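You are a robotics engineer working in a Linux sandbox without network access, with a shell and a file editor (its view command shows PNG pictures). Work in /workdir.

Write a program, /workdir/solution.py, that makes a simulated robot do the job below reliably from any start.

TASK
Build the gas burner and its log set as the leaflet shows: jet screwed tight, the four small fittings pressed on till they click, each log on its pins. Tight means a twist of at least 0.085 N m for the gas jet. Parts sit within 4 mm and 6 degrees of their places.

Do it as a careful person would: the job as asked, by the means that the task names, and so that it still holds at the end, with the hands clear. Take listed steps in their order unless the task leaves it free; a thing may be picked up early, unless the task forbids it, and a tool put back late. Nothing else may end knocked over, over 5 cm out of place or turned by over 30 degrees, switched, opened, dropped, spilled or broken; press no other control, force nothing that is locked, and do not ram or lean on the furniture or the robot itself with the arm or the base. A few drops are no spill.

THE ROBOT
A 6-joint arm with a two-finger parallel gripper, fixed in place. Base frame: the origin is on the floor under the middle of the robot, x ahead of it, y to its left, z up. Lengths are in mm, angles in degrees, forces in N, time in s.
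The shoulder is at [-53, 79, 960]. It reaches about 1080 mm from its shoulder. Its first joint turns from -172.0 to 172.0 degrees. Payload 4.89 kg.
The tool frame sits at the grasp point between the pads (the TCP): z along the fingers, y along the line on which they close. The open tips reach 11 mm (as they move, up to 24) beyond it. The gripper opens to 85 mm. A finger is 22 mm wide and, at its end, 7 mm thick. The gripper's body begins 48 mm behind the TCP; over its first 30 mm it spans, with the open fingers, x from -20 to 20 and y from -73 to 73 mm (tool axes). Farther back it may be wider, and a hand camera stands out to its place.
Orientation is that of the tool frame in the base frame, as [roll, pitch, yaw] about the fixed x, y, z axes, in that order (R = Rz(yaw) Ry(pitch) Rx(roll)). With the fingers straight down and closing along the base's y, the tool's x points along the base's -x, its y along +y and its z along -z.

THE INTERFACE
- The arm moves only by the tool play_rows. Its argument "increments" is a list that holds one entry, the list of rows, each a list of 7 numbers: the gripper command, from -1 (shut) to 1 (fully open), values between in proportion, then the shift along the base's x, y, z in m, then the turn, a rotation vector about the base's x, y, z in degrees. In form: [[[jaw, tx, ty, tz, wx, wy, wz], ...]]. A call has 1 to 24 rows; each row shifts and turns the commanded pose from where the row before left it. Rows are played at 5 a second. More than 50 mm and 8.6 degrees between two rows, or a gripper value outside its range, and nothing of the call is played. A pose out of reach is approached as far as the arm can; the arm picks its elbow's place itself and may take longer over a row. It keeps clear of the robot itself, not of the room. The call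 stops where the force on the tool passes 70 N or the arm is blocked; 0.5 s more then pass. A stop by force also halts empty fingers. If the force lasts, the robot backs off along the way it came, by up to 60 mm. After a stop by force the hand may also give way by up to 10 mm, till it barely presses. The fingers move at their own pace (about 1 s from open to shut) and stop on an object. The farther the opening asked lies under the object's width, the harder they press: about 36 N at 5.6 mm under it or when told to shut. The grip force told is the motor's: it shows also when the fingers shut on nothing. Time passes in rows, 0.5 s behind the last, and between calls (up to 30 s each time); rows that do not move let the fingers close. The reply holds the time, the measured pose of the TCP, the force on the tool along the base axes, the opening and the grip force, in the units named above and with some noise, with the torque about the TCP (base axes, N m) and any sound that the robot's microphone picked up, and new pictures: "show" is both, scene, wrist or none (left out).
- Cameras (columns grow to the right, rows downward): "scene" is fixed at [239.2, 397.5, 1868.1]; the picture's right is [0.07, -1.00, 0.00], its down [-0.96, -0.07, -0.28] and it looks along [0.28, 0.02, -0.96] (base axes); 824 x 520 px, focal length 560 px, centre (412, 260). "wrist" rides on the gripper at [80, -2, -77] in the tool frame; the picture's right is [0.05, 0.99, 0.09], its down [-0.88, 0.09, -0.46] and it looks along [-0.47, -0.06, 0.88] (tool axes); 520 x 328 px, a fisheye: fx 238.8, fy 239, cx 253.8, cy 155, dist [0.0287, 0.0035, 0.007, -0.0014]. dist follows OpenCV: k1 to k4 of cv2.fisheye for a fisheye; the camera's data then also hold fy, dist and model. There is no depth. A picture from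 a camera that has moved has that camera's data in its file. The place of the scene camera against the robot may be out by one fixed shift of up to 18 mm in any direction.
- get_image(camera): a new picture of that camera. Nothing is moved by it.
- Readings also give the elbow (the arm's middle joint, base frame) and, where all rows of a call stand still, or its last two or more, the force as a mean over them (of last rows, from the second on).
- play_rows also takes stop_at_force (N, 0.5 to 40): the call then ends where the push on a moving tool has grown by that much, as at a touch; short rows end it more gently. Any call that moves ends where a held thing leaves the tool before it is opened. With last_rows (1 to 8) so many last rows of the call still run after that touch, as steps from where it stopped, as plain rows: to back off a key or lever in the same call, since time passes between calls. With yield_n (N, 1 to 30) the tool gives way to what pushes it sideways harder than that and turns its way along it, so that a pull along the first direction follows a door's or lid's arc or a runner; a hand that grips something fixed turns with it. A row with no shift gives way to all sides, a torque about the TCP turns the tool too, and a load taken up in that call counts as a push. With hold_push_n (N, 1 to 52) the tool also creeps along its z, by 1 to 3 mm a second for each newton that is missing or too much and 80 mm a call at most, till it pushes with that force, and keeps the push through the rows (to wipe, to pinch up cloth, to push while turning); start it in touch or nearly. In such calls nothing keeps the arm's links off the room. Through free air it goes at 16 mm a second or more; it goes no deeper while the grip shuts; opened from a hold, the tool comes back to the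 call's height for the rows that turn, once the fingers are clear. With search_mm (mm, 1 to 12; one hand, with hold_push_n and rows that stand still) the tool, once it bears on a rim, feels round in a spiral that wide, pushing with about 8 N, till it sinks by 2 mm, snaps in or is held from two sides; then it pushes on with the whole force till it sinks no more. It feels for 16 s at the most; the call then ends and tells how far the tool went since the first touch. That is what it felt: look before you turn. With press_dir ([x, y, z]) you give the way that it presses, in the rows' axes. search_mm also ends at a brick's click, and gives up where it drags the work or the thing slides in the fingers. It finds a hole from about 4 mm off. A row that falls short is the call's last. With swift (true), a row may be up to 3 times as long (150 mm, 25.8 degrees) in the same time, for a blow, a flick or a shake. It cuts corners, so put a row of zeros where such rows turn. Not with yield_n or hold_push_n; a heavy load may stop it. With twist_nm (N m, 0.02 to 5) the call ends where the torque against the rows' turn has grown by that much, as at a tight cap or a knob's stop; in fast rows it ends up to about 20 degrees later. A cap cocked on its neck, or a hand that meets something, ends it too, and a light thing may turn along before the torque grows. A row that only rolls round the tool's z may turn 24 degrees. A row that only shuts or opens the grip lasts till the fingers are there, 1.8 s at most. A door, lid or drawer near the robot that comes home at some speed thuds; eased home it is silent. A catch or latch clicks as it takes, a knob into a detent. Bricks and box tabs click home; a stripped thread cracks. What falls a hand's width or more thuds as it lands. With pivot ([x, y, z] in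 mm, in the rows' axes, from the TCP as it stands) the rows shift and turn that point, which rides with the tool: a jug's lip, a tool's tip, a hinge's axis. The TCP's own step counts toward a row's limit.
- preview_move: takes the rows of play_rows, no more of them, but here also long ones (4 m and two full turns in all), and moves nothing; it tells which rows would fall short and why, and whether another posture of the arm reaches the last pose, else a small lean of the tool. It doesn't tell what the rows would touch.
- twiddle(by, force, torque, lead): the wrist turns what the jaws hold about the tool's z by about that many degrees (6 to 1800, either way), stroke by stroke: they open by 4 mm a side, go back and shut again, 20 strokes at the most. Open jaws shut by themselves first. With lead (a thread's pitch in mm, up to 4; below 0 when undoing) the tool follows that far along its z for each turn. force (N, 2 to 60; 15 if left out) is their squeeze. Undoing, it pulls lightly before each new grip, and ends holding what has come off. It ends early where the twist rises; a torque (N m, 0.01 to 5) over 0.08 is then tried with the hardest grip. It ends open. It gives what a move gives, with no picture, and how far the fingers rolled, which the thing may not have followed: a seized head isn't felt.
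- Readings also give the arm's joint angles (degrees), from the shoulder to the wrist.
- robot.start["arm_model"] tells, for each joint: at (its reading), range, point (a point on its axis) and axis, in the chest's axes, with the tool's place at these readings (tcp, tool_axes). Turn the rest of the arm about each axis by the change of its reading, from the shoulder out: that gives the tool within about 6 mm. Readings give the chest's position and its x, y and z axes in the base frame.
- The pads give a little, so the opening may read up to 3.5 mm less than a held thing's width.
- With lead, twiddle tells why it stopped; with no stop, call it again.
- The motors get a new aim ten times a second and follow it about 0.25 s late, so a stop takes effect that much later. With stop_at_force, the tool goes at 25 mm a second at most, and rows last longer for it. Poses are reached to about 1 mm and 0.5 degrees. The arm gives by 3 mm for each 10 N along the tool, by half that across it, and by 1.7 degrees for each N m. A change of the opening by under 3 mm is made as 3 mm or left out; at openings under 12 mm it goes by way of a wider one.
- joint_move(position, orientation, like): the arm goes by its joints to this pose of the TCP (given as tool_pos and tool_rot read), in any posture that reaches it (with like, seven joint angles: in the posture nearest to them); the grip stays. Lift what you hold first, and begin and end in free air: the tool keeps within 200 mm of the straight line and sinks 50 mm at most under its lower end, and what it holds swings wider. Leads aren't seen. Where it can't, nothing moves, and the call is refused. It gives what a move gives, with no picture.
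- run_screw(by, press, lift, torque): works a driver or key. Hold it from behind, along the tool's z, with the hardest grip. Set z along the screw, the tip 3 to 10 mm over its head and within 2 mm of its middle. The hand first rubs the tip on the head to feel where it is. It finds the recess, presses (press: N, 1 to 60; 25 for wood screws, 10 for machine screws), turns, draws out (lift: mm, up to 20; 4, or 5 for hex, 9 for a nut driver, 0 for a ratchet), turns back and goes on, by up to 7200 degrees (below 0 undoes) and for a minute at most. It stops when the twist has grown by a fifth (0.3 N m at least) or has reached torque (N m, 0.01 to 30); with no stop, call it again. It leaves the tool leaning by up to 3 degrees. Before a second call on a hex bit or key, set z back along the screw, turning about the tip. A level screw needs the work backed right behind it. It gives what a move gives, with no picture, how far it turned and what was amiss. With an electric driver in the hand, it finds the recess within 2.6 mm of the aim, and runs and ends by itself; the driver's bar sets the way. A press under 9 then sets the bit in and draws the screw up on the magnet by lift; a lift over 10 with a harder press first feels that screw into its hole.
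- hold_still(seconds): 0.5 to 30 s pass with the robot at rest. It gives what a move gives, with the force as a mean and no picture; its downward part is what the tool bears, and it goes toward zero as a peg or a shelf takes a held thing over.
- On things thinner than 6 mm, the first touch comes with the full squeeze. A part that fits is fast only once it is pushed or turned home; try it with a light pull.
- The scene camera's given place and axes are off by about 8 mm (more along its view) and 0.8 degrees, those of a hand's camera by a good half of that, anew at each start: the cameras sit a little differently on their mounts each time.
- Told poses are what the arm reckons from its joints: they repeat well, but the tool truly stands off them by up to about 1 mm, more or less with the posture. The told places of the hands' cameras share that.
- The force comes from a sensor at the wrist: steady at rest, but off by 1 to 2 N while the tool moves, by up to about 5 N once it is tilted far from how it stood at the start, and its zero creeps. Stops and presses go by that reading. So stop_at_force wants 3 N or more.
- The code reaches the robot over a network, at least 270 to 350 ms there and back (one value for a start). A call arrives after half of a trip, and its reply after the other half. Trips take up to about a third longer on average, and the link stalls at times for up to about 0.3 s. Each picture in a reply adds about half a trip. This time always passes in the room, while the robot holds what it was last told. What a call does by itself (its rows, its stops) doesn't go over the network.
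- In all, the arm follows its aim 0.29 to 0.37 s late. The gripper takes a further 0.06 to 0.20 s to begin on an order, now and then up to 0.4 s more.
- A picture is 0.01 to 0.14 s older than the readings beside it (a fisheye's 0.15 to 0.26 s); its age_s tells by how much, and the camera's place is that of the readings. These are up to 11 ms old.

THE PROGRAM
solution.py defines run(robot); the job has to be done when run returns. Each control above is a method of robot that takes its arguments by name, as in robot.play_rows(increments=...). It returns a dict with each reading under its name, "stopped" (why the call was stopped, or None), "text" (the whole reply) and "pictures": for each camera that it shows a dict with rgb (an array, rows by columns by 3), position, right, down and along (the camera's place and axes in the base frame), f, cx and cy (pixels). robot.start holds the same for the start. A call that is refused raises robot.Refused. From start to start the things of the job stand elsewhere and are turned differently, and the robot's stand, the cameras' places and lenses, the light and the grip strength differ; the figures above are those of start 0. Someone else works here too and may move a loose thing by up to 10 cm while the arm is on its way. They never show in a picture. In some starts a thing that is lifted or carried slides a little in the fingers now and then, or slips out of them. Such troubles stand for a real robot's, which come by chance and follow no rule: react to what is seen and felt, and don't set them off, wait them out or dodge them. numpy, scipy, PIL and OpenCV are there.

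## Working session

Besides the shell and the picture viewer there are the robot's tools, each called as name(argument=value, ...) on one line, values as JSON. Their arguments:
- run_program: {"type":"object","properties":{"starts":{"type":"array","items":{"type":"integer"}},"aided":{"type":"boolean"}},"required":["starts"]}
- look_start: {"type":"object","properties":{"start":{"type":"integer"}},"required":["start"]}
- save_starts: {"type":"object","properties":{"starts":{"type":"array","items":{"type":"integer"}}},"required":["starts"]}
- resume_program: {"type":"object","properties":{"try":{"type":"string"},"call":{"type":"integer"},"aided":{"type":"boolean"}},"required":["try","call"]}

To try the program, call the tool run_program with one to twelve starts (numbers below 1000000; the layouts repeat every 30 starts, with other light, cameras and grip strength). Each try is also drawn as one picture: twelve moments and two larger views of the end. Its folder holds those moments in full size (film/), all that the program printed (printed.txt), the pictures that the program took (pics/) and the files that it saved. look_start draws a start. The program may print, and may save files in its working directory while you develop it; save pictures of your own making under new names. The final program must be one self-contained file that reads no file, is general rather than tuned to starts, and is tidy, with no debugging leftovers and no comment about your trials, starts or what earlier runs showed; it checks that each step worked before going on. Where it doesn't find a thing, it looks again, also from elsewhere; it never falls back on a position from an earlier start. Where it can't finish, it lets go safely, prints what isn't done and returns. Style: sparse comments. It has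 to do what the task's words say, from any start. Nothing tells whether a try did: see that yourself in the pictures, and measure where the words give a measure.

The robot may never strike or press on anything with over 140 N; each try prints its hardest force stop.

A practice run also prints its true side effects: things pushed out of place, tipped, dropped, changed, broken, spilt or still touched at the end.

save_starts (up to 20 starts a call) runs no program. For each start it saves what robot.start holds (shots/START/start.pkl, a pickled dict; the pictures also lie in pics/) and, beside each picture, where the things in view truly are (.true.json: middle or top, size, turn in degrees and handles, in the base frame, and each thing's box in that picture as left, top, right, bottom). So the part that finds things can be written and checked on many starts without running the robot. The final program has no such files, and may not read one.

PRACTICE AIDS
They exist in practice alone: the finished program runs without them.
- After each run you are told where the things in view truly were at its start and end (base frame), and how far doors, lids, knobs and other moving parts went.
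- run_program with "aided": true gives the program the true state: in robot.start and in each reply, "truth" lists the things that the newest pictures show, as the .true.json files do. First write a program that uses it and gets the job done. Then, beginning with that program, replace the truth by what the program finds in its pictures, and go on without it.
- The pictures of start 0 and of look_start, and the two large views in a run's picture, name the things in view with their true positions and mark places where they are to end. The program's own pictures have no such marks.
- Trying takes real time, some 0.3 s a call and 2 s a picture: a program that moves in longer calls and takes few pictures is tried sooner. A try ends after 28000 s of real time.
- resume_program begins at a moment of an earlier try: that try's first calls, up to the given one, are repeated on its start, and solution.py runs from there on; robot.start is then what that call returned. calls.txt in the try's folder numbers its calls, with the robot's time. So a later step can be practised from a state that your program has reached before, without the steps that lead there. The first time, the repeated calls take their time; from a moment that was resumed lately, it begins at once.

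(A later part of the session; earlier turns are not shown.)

View /workdir/runs/088_start560/film.png

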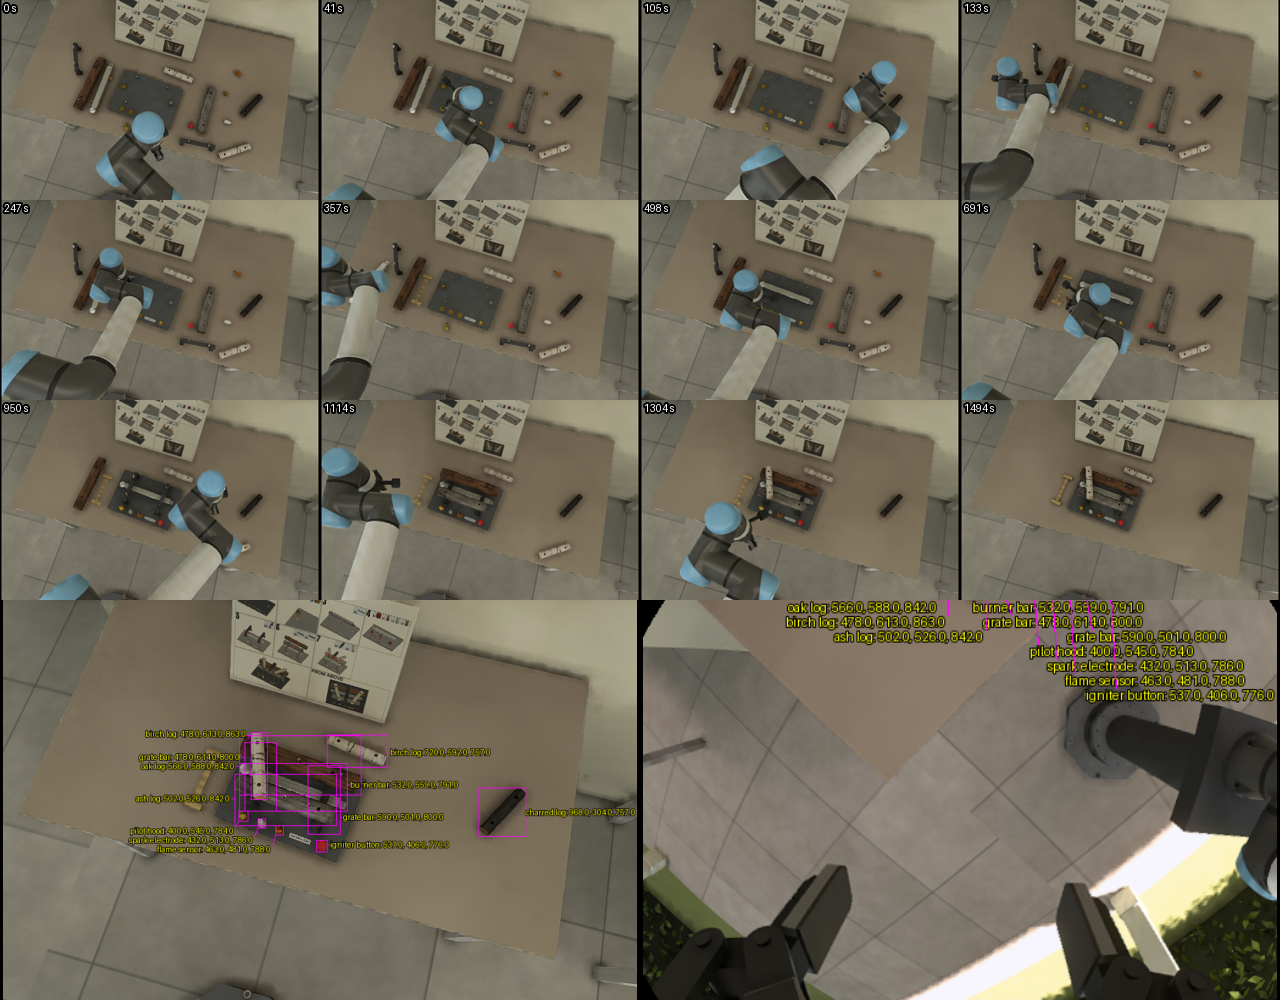

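```bash
cd /workdir; md5sum solution.py dev/final_086.py; wc -l dev/src/*; cat runs/088_start560/printed.txt; ls runs/088_start560 runs/088_start560/pics | head -50
```

```text
0e2741317464f780f0584622c0f1c18e  solution.py
0e2741317464f780f0584622c0f1c18e  dev/final_086.py
   92 dev/src/01_geometry.py
  199 dev/src/02_models.py
  223 dev/src/03_vision.py
  349 dev/src/04_finding.py
  208 dev/src/05_arm.py
  159 dev/src/06_grasps.py
  269 dev/src/07_bench.py
  270 dev/src/08_hands.py
  200 dev/src/09_job.py
 1969 total
gas jet: tightened with 0.22 N m
birch log: the birch log is not to be seen
birch log: no free place to look from
birch log: no free place to look from
birch log: no free place to look from
birch log: no free place to look from
birch log: no free place to look from
Stopped: the birch log could not be mounted. Not done: birch log, charred log
runs/088_start560:
calls.txt
film
film.png
pics
printed.txt
solution.py

runs/088_start560/pics:
000_scene.json
000_scene.png
000_wrist.json
000_wrist.png
004_wrist.json
004_wrist.png
006_wrist.json
006_wrist.png
009_wrist.json
009_wrist.png
012_wrist.json
012_wrist.png
014_wrist.json
014_wrist.png
017_wrist.json
017_wrist.png
019_wrist.json
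019_wrist.png
023_wrist.json
023_wrist.png
026_wrist.json
026_wrist.png
029_wrist.json
029_wrist.png
031_wrist.json
031_wrist.png
034_wrist.json
034_wrist.png
037_wrist.json
037_wrist.png
040_wrist.json
040_wrist.png
046_wrist.json
046_wrist.png
056_wrist.json
056_wrist.png
064_wrist.json
064_wrist.png
068_wrist.json
068_wrist.png
078_wrist.json
```

```bash
cd /workdir; cat dev/src/07_bench*
```

```text
# ---------------------------------------------------------------- moving about and looking

SEARCH_ORDER = ['oak log', 'ash log', 'burner bar', 'grate bar', 'grate bar', 'birch log', 'birch log', 'charred log',
                'igniter button', 'flame sensor', 'pilot hood', 'spark electrode', 'gas jet']
SURE = 0.35
# Radius of each arc from which the table is surveyed, and the side to which the camera is turned on it.
ARCS = (620, -90), (480, -45), (700, -135)


class Bench:
    """What the robot knows of the table, and how it moves over it."""

    def __init__(self, robot):
        self.robot, self.arm = robot, Arm(robot)
        self.things, self.mounted = [], []
        self.pan = self.table = self.palette = None
        self.load = self.held = None
        self.doubt, self.rigour = 0.47, 1.0
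        scene = View(robot.start['pictures']['scene']).T
        self.centre = scene[:3, 3] + scene[:3, 2] * (SHOULDER[2] - 220 - scene[2, 3]) / scene[2, 2]

    def room(self, *without):
        return Room(self.table, [t for t in self.things if t is not self.load and t not in without])

    def loose(self):
        return [t for t in self.things if t.name in HOLDS and t not in self.mounted]

    def scenery(self, *without):
        return [(t.shape, self.arm.T @ self.held if t is self.load else t.T) for t in self.things if t not in without]

    def gap(self, T):
        room = self.room()
        gap = room.hand_gap(T, self.arm.width)
        return min(gap, room.gap(self.load.shape.boxes, T @ self.held)) if self.load else gap

    def overhang(self, T):
        """How far the fingers and their load reach below the TCP."""
        points = corners(hand_boxes(round(self.arm.width))[:4], T)
        if self.load:
            points = np.vstack([points, apply(T @ self.held, self.load.shape.points)])
        return T[2, 3] - points[:, 2].min()

    def route(self, goal):
        a, b = posture(self.arm.T), posture(goal)
        ends = [min(self.gap(T), 8) - 1.5 for T in (self.arm.T, goal)]
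        if norm(goal[:3, 3] - self.arm.T[:3, 3]) < 70 and abs(a - b)[3:].max() < 25:
            path = between(self.arm.T, goal, 15, 4)
            if all(self.gap(T) > min(ends) for T in path):
                return path
        for height, radius in sorted(itertools.product((90, 120, 155, 200, 250, 310), (999, 600, 480, 380)),
                                     key=lambda v: v[0] - v[1] / 3):
            over = [np.r_[q[:2], max(q[2], self.table.height + height + self.overhang(T)), q[3:]]
                    for q, T in ((a, self.arm.T), (b, goal))]
            inner = [np.r_[q[0], min(q[1], radius), q[2:]] for q in over]
            legs = [sweep(p, q) for p, q in zip([a, over[0], *inner, over[1]], [over[0], *inner, over[1], b])]
            needs = ends[0], ends[0], 18, ends[1], ends[1]
            if all(self.gap(T) > needs[k] for k in (2, 1, 3, 0, 4) for T in legs[k]):
                return sum(legs, [])
        raise Trouble('no free way for the arm')

    def go(self, goal):
        arm = self.arm
        for _ in range(2):
            if stop := arm.follow(self.route(goal)):
                raise Trouble(f'the arm {stop}')
            if norm(arm.T[:3, 3] - goal[:3, 3]) < 6:
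                return
            note('short', arm.T[:3, 3] - goal[:3, 3], posture(goal))  #DBG
        BARRED.append(posture(goal))
        raise Trouble('the arm fell short of a pose')

    def view_of(self, target, distance, side=None, pitch=20):
        """Takes a picture of a point from the nearest free pose to the one asked."""
        side = bearing(self.arm.T[:3, 0]) if side is None else side
        changes = itertools.product(range(-165, 181, 15), range(-60, 21, 10), (0, 30, 60, 110))
        for veer, lean, more in sorted(changes, key=lambda c: abs(c[0]) / 3 + abs(c[1]) + c[2] / 2):
            T = self.arm.aimed(target, distance + more, hand_axes(side + veer, pitch + lean))
            if reachable(T) and T[2, 3] - self.overhang(T) > self.table.height + 45 and self.gap(T) > 22:
                self.go(T)
                return self.arm.look()
        raise Trouble('no free place to look from')

    def overview(self, radius, side):
        """Pictures from along an arc high over the table."""
        turns = np.clip(bearing(self.centre - SHOULDER) + np.arange(-60, 49, 18), -91, 125)
        views = []
        for b in turns if bearing(self.arm.T[:3, 3] - SHOULDER) < turns[3] else turns[::-1]:
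            T = pose(SHOULDER + radius * heading(b) + 80 * UP, hand_axes(b + side))
            if not self.table:
                self.arm.follow(sweep(posture(self.arm.T), posture(T)))
            elif self.gap(T) > 15:
                self.go(T)
            views.append(self.arm.look())
        return views

    def survey(self):
        """Finds the pan, the camera's error, the table and the parts."""
        views = []
        for arc in ARCS:
            views += self.overview(*arc)
            T, mount, agree = find_pan([v.again(self.arm.mount) for v in views], self.centre)
            if agree > 0.5:
                break
        else:
            raise Trouble('the burner pan is not to be seen')
        self.set_out(T, mount, views)
        inward = bearing(SHOULDER - self.pan.middle())
        for x, y, distance, side, pitch in ((-70, -20, 215, -120, 25), (70, -20, 215, -60, -5), (0, 0, 280, -20, 25),
                                            (-60, -40, 235, 20, -15), (80, -30, 215, 70, 25), (0, -20, 235, 130, 5)):
            views.append(self.view_of(apply(T, (x, y, DECK)), distance, inward + side, pitch))
        for reaches in (9, 7, 5, 4, 3, 2), (2, 1.5, 1.5):
            T, mount, agree = calibrate(T, views, mount, (), reaches)
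        note('pan', T[:3, 3], agree, 'mount', mount[:3, 3], turn_vector(mount[:3, :3]))  #DBG
        self.set_out(T, mount, views)
        arcs = list(ARCS[1:])
        for name in SEARCH_ORDER:
            while not self.discover(name, views, SURE if arcs else 0.7 * SURE) and arcs:
                views += self.overview(*arcs.pop())
        self.discover('wooden rest', views, 0)

    def set_out(self, T, mount, views):
        self.pan, self.arm.mount = Thing('burner pan', T), mount
        self.palette = Palette(T, [v.again(mount) for v in views])
        self.table = Table(T, views, self.palette)
        self.things = [self.pan, find_leaflet(self.pan, views, self.palette, self.table)]

    def discover(self, name, views, least):
        thing, worth = find(name, views, self.palette, self.table.height, self.table.area, self.things)
        note(name, worth, thing and off(thing))  #DBG
        if worth > least:
            self.things.append(thing)
        return worth > least

    def seek(self, thing, name, views, area):
        """The likeliest part of that name on the table, else on the pan or on other parts, and its worth."""
        known = [t for t in self.things[1:] if t is not thing and t.name != 'wooden rest']
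        ways, floor = range(len(LIES[name]) if name in SMALL or thing.fell else 1), self.table.height
        found = [find(name, views, self.palette, floor, area, known + [self.pan], ways, thing.fell)]
        if found[0][1] > 2 * SURE:
            return found[0]
        rim = cv2.convexHull(np.float32(apply(self.pan.T, self.pan.shape.points)[:, :2]))
        size, deck = cv2.intersectConvexConvex(np.float32(area), rim)
        if size > 100:
            found.append(find(name, views, self.palette, floor + DECK, deck[:, 0],
                              known + [Thing('studs', self.pan.T)], ways, thing.fell, 'pan'))
        if thing.fell and name not in SMALL:
            alike = [t for t in known if t.shape.tone == thing.shape.tone or t.name == 'leaflet']
            guesses = [thing.T] + [t.T for t, _ in found if t]
            found.append(rummage(name, views, self.palette, floor, area, [self.pan] + self.mounted, alike, guesses))
        return max(found, key=lambda f: f[1])

    def spot(self, thing, views, area, least=SURE):
        """Looks for a loose part in the pictures; tells whether it is there."""
        keep(self, f'spot{self.things.index(thing)}')  #DBG
        found, worth = self.seek(thing, thing.name, views, area)
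        note('spot', thing.name, worth, found and off(found))  #DBG
        if there := worth > least * (0.85 + self.rigour / 2 if thing.name in SMALL else self.rigour):
            thing.T = found.T
        draw(views[0], [(thing.shape, thing.T)], 'spot')  #DBG
        return there

    def mistaken(self, thing, views):
        """Tells whether a small part looks more like another one, and if so swaps the two."""
        rivals = [t for t in self.loose() if t.name in SMALL and thing.name in SMALL]
        best = max(rivals, key=lambda t: self.seek(thing, t.name, views, disc(thing.middle(), 15))[1], default=thing)
        thing.T, best.T = best.T, thing.T
        if best is not thing: note('TROUBLE', 'mistaken', thing.name, best.name)  #DBG
        return best is not thing

    def search(self, thing):
        """Looks for a part round where it was, then all over the table."""
        place, side = thing.middle(), bearing(self.arm.T[:3, 0])
        return self.spot(thing, [self.view_of(place, 300, side + veer) for veer in (0, 80, -80)], disc(place, 200)) \
            or any(self.spot(thing, self.overview(*arc), self.table.area) for arc in ARCS)

    def close_views(self, thing):
        """Pictures of a part from close by, a long one lying across the first."""
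        side = bearing(self.arm.T[:3, 0])
        if thing.name not in SMALL:
            side += wrap(bearing(thing.T[:3, 0]) + 90 - side, 180)
        views = [self.view_of(thing.middle(), 160 + 0.4 * thing.shape.radius, side)]
        if propped(thing):
            if thing.fell and self.room().hand_gap(self.arm.T, 85) > 15:
                self.arm.jaws(85)
            side, end = bearing(self.arm.T[:3, 0]), 0.67 * thing.shape.radius * thing.T[:3, 0]
            views += [self.view_of(thing.middle() + s * end, 190, side + s * 90, -5) for s in (-1, 1)]
        return views

    def orient(self, thing, views, up):
        """Tells a part's underside from its top: by bark or ports if it lies flat, else by how it was set down."""
        def flip():
            thing.T = thing.T @ pose(2 * thing.shape.middle * UP, rx(180))
            settle(thing, views, self.scenery(thing), 2)

        if thing.name == 'burner bar':
            if thing.T[2, 2] < -0.9:
                flip()
            if thing.fell and thing.T[2, 2] > 0.9 and not any(shows_ports(thing, v) for v in views):
                flip()
        elif thing.name in TOP_LOGS:
            if thing.T[:3, 2] @ (up if abs(thing.T[2, 2]) < 0.9 else UP) < 0:
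                flip()
            seen = bark(thing, views[0])
            if thing.T[2, 2] > 0.97:
                if thing.bark is None or not thing.fell:
                    thing.bark = seen
                note('bark', max(np.sum(thing.bark * s) for s in (seen, seen[::-1, ::-1])))  #DBG
                if max(np.sum(thing.bark * s) for s in (seen, seen[::-1, ::-1])) < thing.likeness:
                    thing.likeness -= 0.05
                    flip()
        if thing.fell: note('orient', roll_of(thing), off(thing))  #DBG

    def review(self, thing, views):
        """Looks where the parts next to a fallen one have been knocked to."""
        for other in self.loose():
            if other is not thing and Room(self.table, [other]).gap(thing.shape.boxes, thing.T, False) < Room.FAR:
                self.spot(other, views, disc(other.middle(), 60))

    def locate(self, thing):
        """Finds a loose part from close by, wherever it has got to."""
        up = thing.T[:3, 2]
        for least in [1.5 * SURE] + [SURE] * 4:
            place, views = thing.middle(), self.close_views(thing)
            if self.spot(thing, views, disc(place, 40), least):
                if norm(thing.middle() - place) < 25 and not self.mistaken(thing, views):
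                    self.orient(thing, views, up)
                    if thing.fell and thing.name not in SMALL:
                        self.review(thing, views)
                    return
            elif not self.search(thing):
                break
        thing.fell = True
        raise Trouble(f'the {thing.name} is not to be seen')

    def assembly(self):
        """The pan and what is mounted on it, as one shape."""
        return Shape(*[Solid(s.tone, apply(inverse(self.pan.T) @ t.T, s.points), s.trust)
                       for t in [self.pan] + self.mounted for s in t.shape.solids])

    def move_pan(self, T):
        change = T @ inverse(self.pan.T)
        for thing in [self.pan] + self.mounted:
            thing.T = change @ thing.T

    def register(self, view):
        """Fits the pan and what is on it to a fresh picture."""
        T, agree = fit_pose(self.assembly(), self.pan.T, [view], (2, 2, 0.6, 0.02, 0.02, 0.6),
                            self.scenery(self.pan, *self.mounted), reaches=(4, 3, 2, 1.5))
        note('register', T[:3, 3] - self.pan.T[:3, 3], turn_vector(T[:3, :3] @ self.pan.T[:3, :3].T), agree)  #DBG
        if agree < self.doubt:
            if not self.search_pan():
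                self.doubt = max(0.25, agree - 0.1)
            raise Trouble('the burner pan had to be found anew')
        self.move_pan(T)

    def search_pan(self):
        """Finds the pan from high up; tells whether it has moved."""
        views, others = self.overview(*ARCS[0]), self.scenery(self.pan, self.load, *self.mounted)
        shape, fits = self.assembly(), []
        for T in self.pan.T, *patches('burner pan', views, self.palette, self.table, others):
            T = T @ pose(R=rz(180 * (T[:3, 0] @ self.pan.T[:3, 0] < 0)))
            fits.append(fit_pose(shape, T, views, (20, 20, 0.1, 0.02, 0.02, 5), others, reaches=(9, 7, 5, 4, 3, 2)))
        T = max(fits, key=lambda f: f[1])[0]
        note('pan found', T[:3, 3] - self.pan.T[:3, 3], [f[1] for f in fits])  #DBG
        moved = norm(T[:3, 3] - self.pan.T[:3, 3]) > 3
        self.move_pan(T)
        return moved
```

```bash
cd /workdir; cat dev/src/04_finding.py; cat dev/build.sh dev/sum.sh
```

```text
# ---------------------------------------------------------------- finding things

# Mean and spread of log brightness against the table, and of log red/green and green/blue against the pan.
TONES = {
    'white': ((0.28, 0.03, 0.07), (0.22, 0.03, 0.04)),
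    'shine': ((0.06, 0.01, 0.04), (0.22, 0.025, 0.035)),
    'paper': ((-0.05, 0.03, 0.08), (0.35, 0.03, 0.045)),
    'ash': ((-0.40, 0.07, 0.09), (0.25, 0.035, 0.045)),
    'pan': ((-0.55, 0.0, 0.0), (0.17, 0.02, 0.025)),
    'iron': ((-1.0, 0.04, 0.05), (0.22, 0.04, 0.06)),
    'oak': ((-0.79, 0.27, 0.30), (0.24, 0.05, 0.10)),
    'wood': ((-0.15, 0.23, 0.30), (0.22, 0.05, 0.11)),
    'brass': ((-0.52, 0.26, 0.77), (0.35, 0.07, 0.255)),
    'copper': ((-0.60, 0.56, 0.65), (0.34, 0.11, 0.29)),
    'red': ((-0.63, 1.0, 0.25), (0.22, 0.14, 0.36)),
}


class Palette:
    """Tells the kit's materials from the table, in the light and colour cast of this camera."""

    def __init__(self, pan, views):
        around = np.stack(np.meshgrid(np.arange(-190, 191, 5.0), np.arange(-140, 141, 5.0), [DECK]), -1)
        beyond = np.maximum(abs(around[..., 0]) - 155, abs(around[..., 1]) - 107)
        deck, table = [np.median(np.vstack([v.shades_at(apply(pan, around[zone])) for v in views]), axis=0)
                       for zone in (beyond < -10, beyond > 20)]
        self.neutral, self.table = deck * (0, 1, 1), (table - deck) * (0, 1, 1)
        self.level = table[0]

    def chance(self, view, tone):
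        """Per pixel, how likely it shows this material (or the table)."""
        if not view.chances:
            shades = view.shades - np.float32(self.neutral)
            grain = cv2.GaussianBlur(abs(cv2.Laplacian(cv2.GaussianBlur(shades[..., 0], (0, 0), 1), -1)), (0, 0), 1.5)
            plain = (view.mask() > 0) & (abs(shades[::2, ::2, 1:] - self.table[1:]) < (0.035, 0.05)).all(2)
            level, smooth = self.level, np.percentile(grain, 30)
            if plain.sum() > 800:
                level, smooth = np.percentile(shades[::2, ::2, 0][plain], 60), np.median(grain[::2, ::2][plain])
            shades[..., 0] -= level

            def density(mean, spread):
                d = ((shades - np.float32(mean)) / np.float32(spread)) ** 2 @ np.ones(3, np.float32)
                return (1 + d / 12) ** -7.5 / np.float32(np.prod(spread))

            table = density(self.table, (0.15, 0.02, 0.032)) \
                + 0.1 * density(self.table - (0.35, 0, 0), (0.2, 0.028, 0.05))
            # The table top is smooth, bark is not.
            table /= np.clip(2 * grain / (smooth + 1e-6) - 2, 1, 4)
            kinds = {name: 0.3 * density(*TONES[name]) for name in TONES}
            kit = sum(kinds.values())
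            view.chances = {name: np.float16(own / (0.9 * own + 0.1 * kit + table + 0.5))
                            for name, own in kinds.items()}
            view.chances['table'] = np.float16(table / (table + kit + 0.5))
        return np.float32(view.chances[tone])


class Chart:
    """A level grid over a convex area, onto which pictures are laid."""

    def __init__(self, area, step, margin=0):
        low, high = area.min(0) - margin, area.max(0) + margin + step
        self.xy = np.dstack(np.meshgrid(np.arange(low[0], high[0], step), np.arange(low[1], high[1], step)))
        self.within = cv2.fillConvexPoly(np.zeros(self.xy.shape[:2], np.uint8), np.int32((area - low) / step), 1) > 0
        self.step = step

    def lay(self, views, images, masks, height):
        """The mean of the images on the plane at this height; zero where none sees it."""
        rows, cols = self.within.shape
        coarse = np.dstack(np.meshgrid(np.arange(-2.5, cols + 6, 4), np.arange(-2.5, rows + 6, 4)))
        points = np.dstack([self.xy[0, 0] + coarse * self.step, np.full(coarse.shape[:2], height)])
        total, weights = 0, 0.02
        for view, image, mask in zip(views, images, masks):
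            found = np.dstack([view.project(points), unit(points - view.T[:3, 3])[..., 2] ** 4])
            found = cv2.resize(np.float32(found), None, fx=4, fy=4)[4:4 + rows, 4:4 + cols]
            weight = sample(mask, found[..., :2] / 2) * found[..., 2]
            total = total + np.atleast_3d(sample(image, found[..., :2])) * weight[..., None]
            weights = weights + weight
        return total / weights[..., None]

    def peaks(self, score, count, apart):
        score = np.where(self.within, score, -9)
        for _ in range(count):
            at = np.unravel_index(score.argmax(), score.shape)
            yield at, score[at]
            score[norm(self.xy - self.xy[at], axis=2) < apart] = -9


def disc(centre, radius):
    return np.array([centre[:2] + radius * heading(a)[:2] for a in range(0, 360, 30)])


def resting(name, R):
    """The pose of a part that is turned by R, lies on the plane z = 0 and has its middle over the origin."""
    shape = SHAPES[name]
    return pose([*-(R @ shape.middle)[:2], -(shape.points @ R.T)[:, 2].min()], R)


SQUAT = 'gas jet', 'igniter button'
SLENDER = 'pilot hood', 'spark electrode', 'flame sensor'
SMALL = SQUAT + SLENDER
TOP_LOGS = 'birch log', 'charred log'
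# Allowance for the parts whose colour is close to the table's.
FAINT = {'ash log': 1.4, 'birch log': 1.2}
# The ways in which a part may lie, the usual one first.
LIES = {
    'gas jet': [np.eye(3), ry(90)],
    'igniter button': [np.eye(3), ry(90), ry(180)],
    'pilot hood': [ry(89), np.eye(3)],
    'spark electrode': [ry(90), np.eye(3)],
    'flame sensor': [ry(101), np.eye(3)],
    'grate bar': [np.eye(3), rx(98)],
    'burner bar': [rx(a) for a in (0, 90, -90, 180)],
    'oak log': [rx(a) for a in (0, 48, 90, 126)],
    'ash log': [rx(a) for a in (0, 52, 90, 123)],
    'birch log': [rx(a) for a in (0, 52, 90, 129)],
    'charred log': [rx(a) for a in (0, 52, 90, 129)],
}


def propped(thing):
    """Whether a part may rest on something other than the table."""
    return thing.name == 'burner bar' or thing.fell and thing.name not in SMALL


def roll_of(thing):
    """How far a log or the burner bar has rolled over."""
    angle = np.degrees(np.arctan2(thing.T[2, 1], thing.T[2, 2]))
    return angle if abs(angle) > 30 and thing.name not in (*SMALL, 'grate bar') else 0


def upper_side(thing, view):
    """The brightness along the middle of a long part's upper side, by the millimetre."""
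    x, y = np.meshgrid(np.arange(-38.0, 39), np.arange(-7.0, 8))
    points = apply(thing.T, np.dstack([x, y, np.full(x.shape, thing.shape.box[1, 2])]))
    return cv2.GaussianBlur(sample(view.shades, view.project(points))[..., 0], (0, 0), 1)


def bark(thing, view):
    strip = upper_side(thing, view)
    strip = strip - strip.mean(0) - strip.mean(1, keepdims=True) + strip.mean()
    return strip / (norm(strip) + 1e-9)


def shows_ports(thing, view):
    """Whether the burner bar's upper side has a row of ports, 6 mm apart."""
    strip = np.diff(upper_side(thing, view))
    return abs(np.mean(strip * np.exp(2j * np.pi * np.arange(strip.shape[1]) / 6), axis=1)).max() > 0.007


@lru_cache(None)
def stencils(name, way, step):
    """Height of a part's widest section, and for each yaw that section and the rim round it."""
    lie = resting(name, LIES.get(name, [np.eye(3)])[way])
    shape = Thing(name, lie).shape.core()
    n = int((norm(apply(lie, shape.points)[:, :2], axis=1).max() * 1.12 + 12) / step)
    grid = np.dstack(np.meshgrid(*[np.arange(-n, n + 1) * step] * 2))

    def section(T, height):
        return shape.holds(apply(inverse(T), np.dstack([grid, np.full(grid.shape[:2], height)])))

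    heights = np.arange(1.5, 54, 2)
    areas = np.array([section(lie, h).sum() for h in heights])
    height = heights[areas > 0.98 * areas.max()].mean()
    span = 360 if abs(lie[2, 2]) < 0.9 or name == 'burner bar' else 1 if name in SMALL else 180
    out = []
    for yaw in np.arange(0, span, 15 if name in SMALL else 5):
        inside = section(pose(R=rz(yaw)) @ lie, height)
        away = cv2.distanceTransform(np.uint8(~inside), cv2.DIST_L2, 5) * step
        depth = cv2.distanceTransform(np.uint8(inside), cv2.DIST_L2, 5).max() * step
        rim = (away > 3 + 0.06 * depth) & (away < 10 + 0.2 * depth)
        out.append((pose(R=rz(yaw)) @ lie, np.float32(inside / inside.sum()), np.float32(rim / rim.sum())))
    return height, out


def match(chart, name, way, floor, layer, count=3):
    """Candidate poses of a part; layer(height) tells where it looks like the part and like its surroundings."""
    height, turns = stencils(name, way, chart.step)
    like, unlike = cv2.split(layer(floor + height))
    best, which = np.full(like.shape, -9, np.float32), np.zeros(like.shape, int)
    for k, (_, inside, rim) in enumerate(turns):
        score = cv2.filter2D(like, -1, inside, borderType=0) + cv2.filter2D(unlike, -1, rim, borderType=0)
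        which[score > best] = k
        best = np.maximum(best, score)
    for at, score in chart.peaks(best, count, max(12, 0.3 * SHAPES[name].radius)):
        yield shifted(turns[which[at]][0], [*chart.xy[at], floor]), score


def find_pan(views, centre):
    """The pan's pose and the camera's error, from a dark grey oblong on a light, warm ground."""
    chart, images = Chart(disc(centre, 450), 6, 150), []
    for view in views:
        warm = view.shades @ np.float32([1, 1.5, 1.5])
        warm = np.clip(warm - np.percentile(warm[::2, ::2][view.mask() > 0], 70), -1, 0)
        images.append(np.dstack([-warm, warm]))
    masks = [v.mask() for v in views]
    found = []
    for T, _ in match(chart, 'burner pan', 0, centre[2], lambda z: chart.lay(views, images, masks, z)):
        for flip in (0, 180):
            found.append(calibrate(T @ pose(R=rz(flip)), views, np.eye(4)))
    return max(found, key=lambda f: f[2])


class Table:
    """The table top's height and outline, and the wall along its far edge."""

    def __init__(self, pan, views, palette):
        self.height, chart = pan[2, 3], Chart(disc(pan[:3, 3], 950), 5)
        bare = chart.lay(views, [palette.chance(v, 'table') for v in views], [v.mask() for v in views], self.height)
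        solid = cv2.morphologyEx(np.uint8(bare[..., 0] > 0.7), cv2.MORPH_OPEN, np.ones((5, 5)))
        _, labels, stats, _ = cv2.connectedComponentsWithStats(cv2.dilate(solid, np.ones((9, 9))))
        top = (labels == 1 + stats[1:, 4].argmax()) & (solid > 0)
        self.area = cv2.convexHull(np.float32(chart.xy[top]))[:, 0]
        a, b, c, _ = cv2.boxPoints(cv2.minAreaRect(self.area))
        back = unit(min(a - b, c - b, key=norm))
        back *= np.sign(back @ ((a + c) / 2 - SHOULDER[:2]))
        self.wall = np.r_[back, 0], (self.area @ back).max()

    def inset(self, thing):
        points = apply(thing.T, list(itertools.product(*thing.shape.box.T)))
        return min(cv2.pointPolygonTest(self.area, (float(x), float(y)), True) for x, y, _ in points)


def patches(name, views, palette, table, others):
    """Candidate poses of a large thing, from the patch that it hides of the table top."""
    chart = Chart(table.area, 5, 60)
    images = [1 - 2 * palette.chance(v, 'table') for v in views]
    hidden = chart.lay(views, images, [v.mask(others) for v in views], table.height)[..., 0] * chart.within
    return [T for T, _ in match(chart, name, 0, table.height, lambda z: np.dstack([hidden, -hidden]))]


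def find_leaflet(pan, views, palette, table):
    found = []
    for T in patches('leaflet', views, palette, table, [(pan.shape, pan.T)]):
        thing = Thing('leaflet', T)
        if T[:3, 1] @ (thing.middle() - SHOULDER) < 0:
            thing.spin(180)
        found.append((thing, settle(thing, views, (), 20, (9, 6, 4, 3, 2, 1.5))))
    return max(found, key=lambda f: f[1])[0]


def settle(thing, views, others=(), spread=6.0, reaches=(4, 3, 2, 1.5), shifts=()):
    """Refines the pose of a thing that lies still; returns the share of its outline that agrees."""
    tipping = (3, 4, 1.5) if propped(thing) and len(views) > 1 else (0.05, 0.05, 0.05)
    nudges = np.diag([1, 1, 0, 0, 0, 4])[[0, 1, 5] if thing.name in SMALL else [0]]
    thing.T, agree = fit_pose(thing.shape, thing.T, views, (spread, spread, *tipping, 10), others,
                              rz(bearing(thing.T[:3, 0])), reaches, starts=[d * n for d in shifts for n in nudges])
    return agree


def spins(name, T):
    """Turns of a lying part that its stencil hardly tells apart."""
    if abs(T[2, 2]) < 0.9:
        return range(0, 360, 30 if name in SQUAT else 180)
    return {'burner bar': (0, 180), 'gas jet': (0, 20, 40)}.get(name, (0,))


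def try_out(thing, views, others):
    """Settles a rough candidate; returns the share of its outline that agrees."""
    close, rough = len(views) < 6, thing.T
    if thing.name not in SMALL:
        return settle(thing, views, others, 6, (7, 5, 3, 2, 1.5), (-5, 5, -10, 10, -16, 16) * close)
    agree = settle(thing, views, others, 6, (6, 4, 3, 2, 1.5))
    # A glint may pass for an edge, so a poor fit is begun anew from round about.
    for T in (thing.T, rough) * close:
        twin = Thing(thing.name, T, thing.fell)
        if agree < 0.85 and (again := settle(twin, views, others, 3, (3, 2, 1.5), (-2, 2))) > agree:
            thing.T, agree = twin.T, again
    return agree


def find(name, views, palette, floor, area, known, ways=(0,), fell=False, ground='table'):
    """The likeliest place of a part among what the known things leave uncovered, and its worth."""
    shape, others = SHAPES[name], [(t.shape, t.T) for t in known]
    chart = Chart(area, 2 if name in SMALL else 3.5, shape.radius)
    floor += 2 * (name == 'burner bar')
    masks, images = [v.mask(others) for v in views], []
    for view in views:
        own, bare = palette.chance(view, shape.tone), palette.chance(view, ground)
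        images.append(np.dstack([own - bare, 0.5 * bare - own]))
    best = None, 0
    for way in ways:
        for T, score in match(chart, name, way, floor, lambda z: chart.lay(views, images, masks, z), 5):
            # Upside down a part has the same outline, and is told only by its bore.
            score *= 1.08 if name in SMALL and T[2, 2] < -0.9 else FAINT.get(name, 1)
            if score < max(0.2, best[1]):
                break
            for angle in spins(name, T):
                thing = Thing(name, T, fell)
                thing.spin(angle)
                best = max(best, (thing, score * try_out(thing, views, others)), key=lambda b: b[1])
    return best


@lru_cache(None)
def feelers(name):
    """Points within a part and as many just round it, from its middle."""
    shape = Thing(name, pose(R=rx(90))).shape.core()
    points = np.random.default_rng(0).uniform(shape.box[0] - 14, shape.box[1] + 14, (20000, 3))
    away = KDTree(shape.skin()).query(points)[0] * ~shape.holds(points)
    return np.vstack([points[away == 0][:100], points[abs(away - 10) < 4][:100]]) - SHAPES[name].middle


def tumbled(chart, name, lie, floor, volume, count=3):
    """Candidate poses of a part that is raised and tipped from a lie; volume tells where its colour is seen."""
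    rng, origin, middle = np.random.default_rng(0), np.r_[chart.xy[0, 0], floor], SHAPES[name].middle
    low = apply(resting(name, lie), middle)[2]

    def axes(x):
        return Rotation.from_euler('xyz', x[..., 3:], degrees=True).as_matrix() @ lie

    def rate(x):
        cells = np.rint((x[:, :3, None] + axes(x) @ feelers(name).T) / chart.step).astype(int)
        seen = volume.flat[np.ravel_multi_index(cells.swapaxes(0, 1)[::-1], volume.shape, 'clip')]
        unlikely = 0.02 * np.maximum(low - x[:, 2], 0) + ((x[:, 3:5] / 150) ** 2).sum(1)
        return seen.reshape(len(x), 2, -1).mean(2) @ (1, -1) - unlikely

    odds = np.float64(volume[int(low / chart.step):][:8].max(0) ** 4 * chart.within).ravel() + 1e-9
    x = rng.uniform((-15, -15, low, -28, -28, 0), (15, 15, low + 45, 28, 28, 360), (15000, 6))
    x[:, :2] += rng.choice(chart.xy.reshape(-1, 2), len(x), p=odds / odds.sum()) - origin[:2]
    score = rate(x)
    for kept, stride in zip(np.geomspace(2500, 150, 50), np.geomspace(8, 1, 50)):
        top = np.argsort(-score)[:int(kept)]
        tried = x[top] + rng.normal(0, stride, (len(top), 6))
        gain = np.maximum(rate(tried) - score[top], 0)
        x, score = np.where(gain[:, None] > 0, tried, x[top]), score[top] + gain
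    for _ in range(count):
        best = x[score.argmax()]
        if score.max() > 0.2:
            yield pose(origin + best[:3], axes(best)) @ pose(-middle), score.max()
        score[norm(x[:, :3] - best[:3], axis=1) < 10] = 0


def rummage(name, views, palette, floor, area, fixed, known, guesses):
    """The likeliest pose of a large part that may have fallen across other things, and its worth."""
    shape, others = SHAPES[name], [(t.shape, t.T) for t in fixed]
    chart, masks = Chart(area, 3.5, shape.radius), [v.mask([(t.shape, t.T) for t in known]) for v in views]
    images = [palette.chance(v, shape.tone) * (1 - palette.chance(v, 'pan') / 2) for v in views]
    volume = np.array([chart.lay(views, images, masks, floor + h)[..., 0] for h in np.arange(0, 140, chart.step)])
    rough, found = [(T, 0.3) for T in guesses], []
    for lie in LIES[name]:
        rough += [(T @ pose(shape.middle, turn(angle * lie[2])) @ pose(-shape.middle), score)
                  for T, score in tumbled(chart, name, lie, floor, volume) for angle in spins(name, T)]
    for T, score in rough:
        thing = Thing(name, T, True)
        thing.T, agree = fit_pose(thing.shape, T, views, (6, 6, 6, 12, 5, 5), others, T[:3, :3], (7, 5, 3, 2, 1.5),
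                                  starts=np.outer((-7, 7, -15, 15), np.eye(6)[0]))
        found.append((thing, (0.5 + score) * agree ** 2))
    return max(found, key=lambda f: f[1])

#!/bin/bash
# usage: build.sh [tail.py [state.pkl]] ; build.sh final
cd /workdir
if [ "$1" = final ]; then cat dev/src/*.py | grep -v '#DBG$' > solution.py; exit; fi
cat dev/src/*.py dev/dbg.py > dev/sol.py
cp dev/sol.py solution.py
if [ -n "$2" ]; then python3 -c "import base64,zlib;print('STATE = pickle.loads(zlib.decompress(base64.b64decode(%r)))'%base64.b64encode(zlib.compress(open('$2','rb').read())))" >> solution.py; else echo "STATE = None" >> solution.py; fi
[ -n "$1" ] && cat $1 >> solution.py
python3 -m py_compile solution.py
#!/bin/bash
# short summary of runs: sum.sh 029
cd /workdir
for d in $(ls -dv runs/$1_start*); do echo -n "== ${d#runs/}"; python3 - $d <<'P'
import sys,re
o=''; ease=0
for l in open(sys.argv[1]+'/notes.txt'):
    m=re.match(r'\[(\d+) \S+ \S+\] +(.*)',l)
    if not m: continue
    c,t=m.groups(); w=t.split()
    if 'TOUCH' in t: pass
    if t.startswith('try'): ease+=1
    if t.startswith('check'):
        a=re.findall(r'\] (\d\.\d\d) ',t)[0]; o+=f" {w[1][:2]}"+(a[1:] if float(a)<(0.55 if w[1] in('grate','ash') else 0.72) else '')+(f"x{ease}" if ease>1 else ''); ease=0
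    elif t.startswith('JUDGE'): o+=' '+t
    elif t.startswith('TROUBLE'): o+=f"\n   [{c} {t[8:110].replace('the part slipped out of the fingers','SLIP')}]"
    elif t.startswith('fetch'): o+=' f'
    elif t.startswith('rake '): o+=f' RAKE@{c}'
    elif t.startswith('spot'):
        a=float(re.findall(r' (\d(?:\.\d\d)?) ',t)[0])
        if a<0.55: o+=f' (spot@{c} {a})'
    elif t.startswith('last look'):
        if float(w[2])<0.55: o+=f' (last@{c} {w[2]})'
    elif t.startswith('measure'):
        a=float(re.findall(r'\] (\d\.\d\d) ',t)[0])
        if a<0.52 or int(w[1])>10: o+=f' (meas@{c} {a})'
    elif t.startswith('register'):
        if float(w[-1])<0.65: o+=f' (reg@{c} {w[-1]})'
    elif t.startswith('short'): o+=f' (short@{c})'
    elif t.startswith('>') and 'TOUCH' not in t and 'left the tool' not in t and 'twiddle' not in t and "'snap'" not in t and not t[12:].lstrip().startswith("{'hardest"): o+=f' <{c} {t[12:70]}>'
print(o[:1200])
P
done
```

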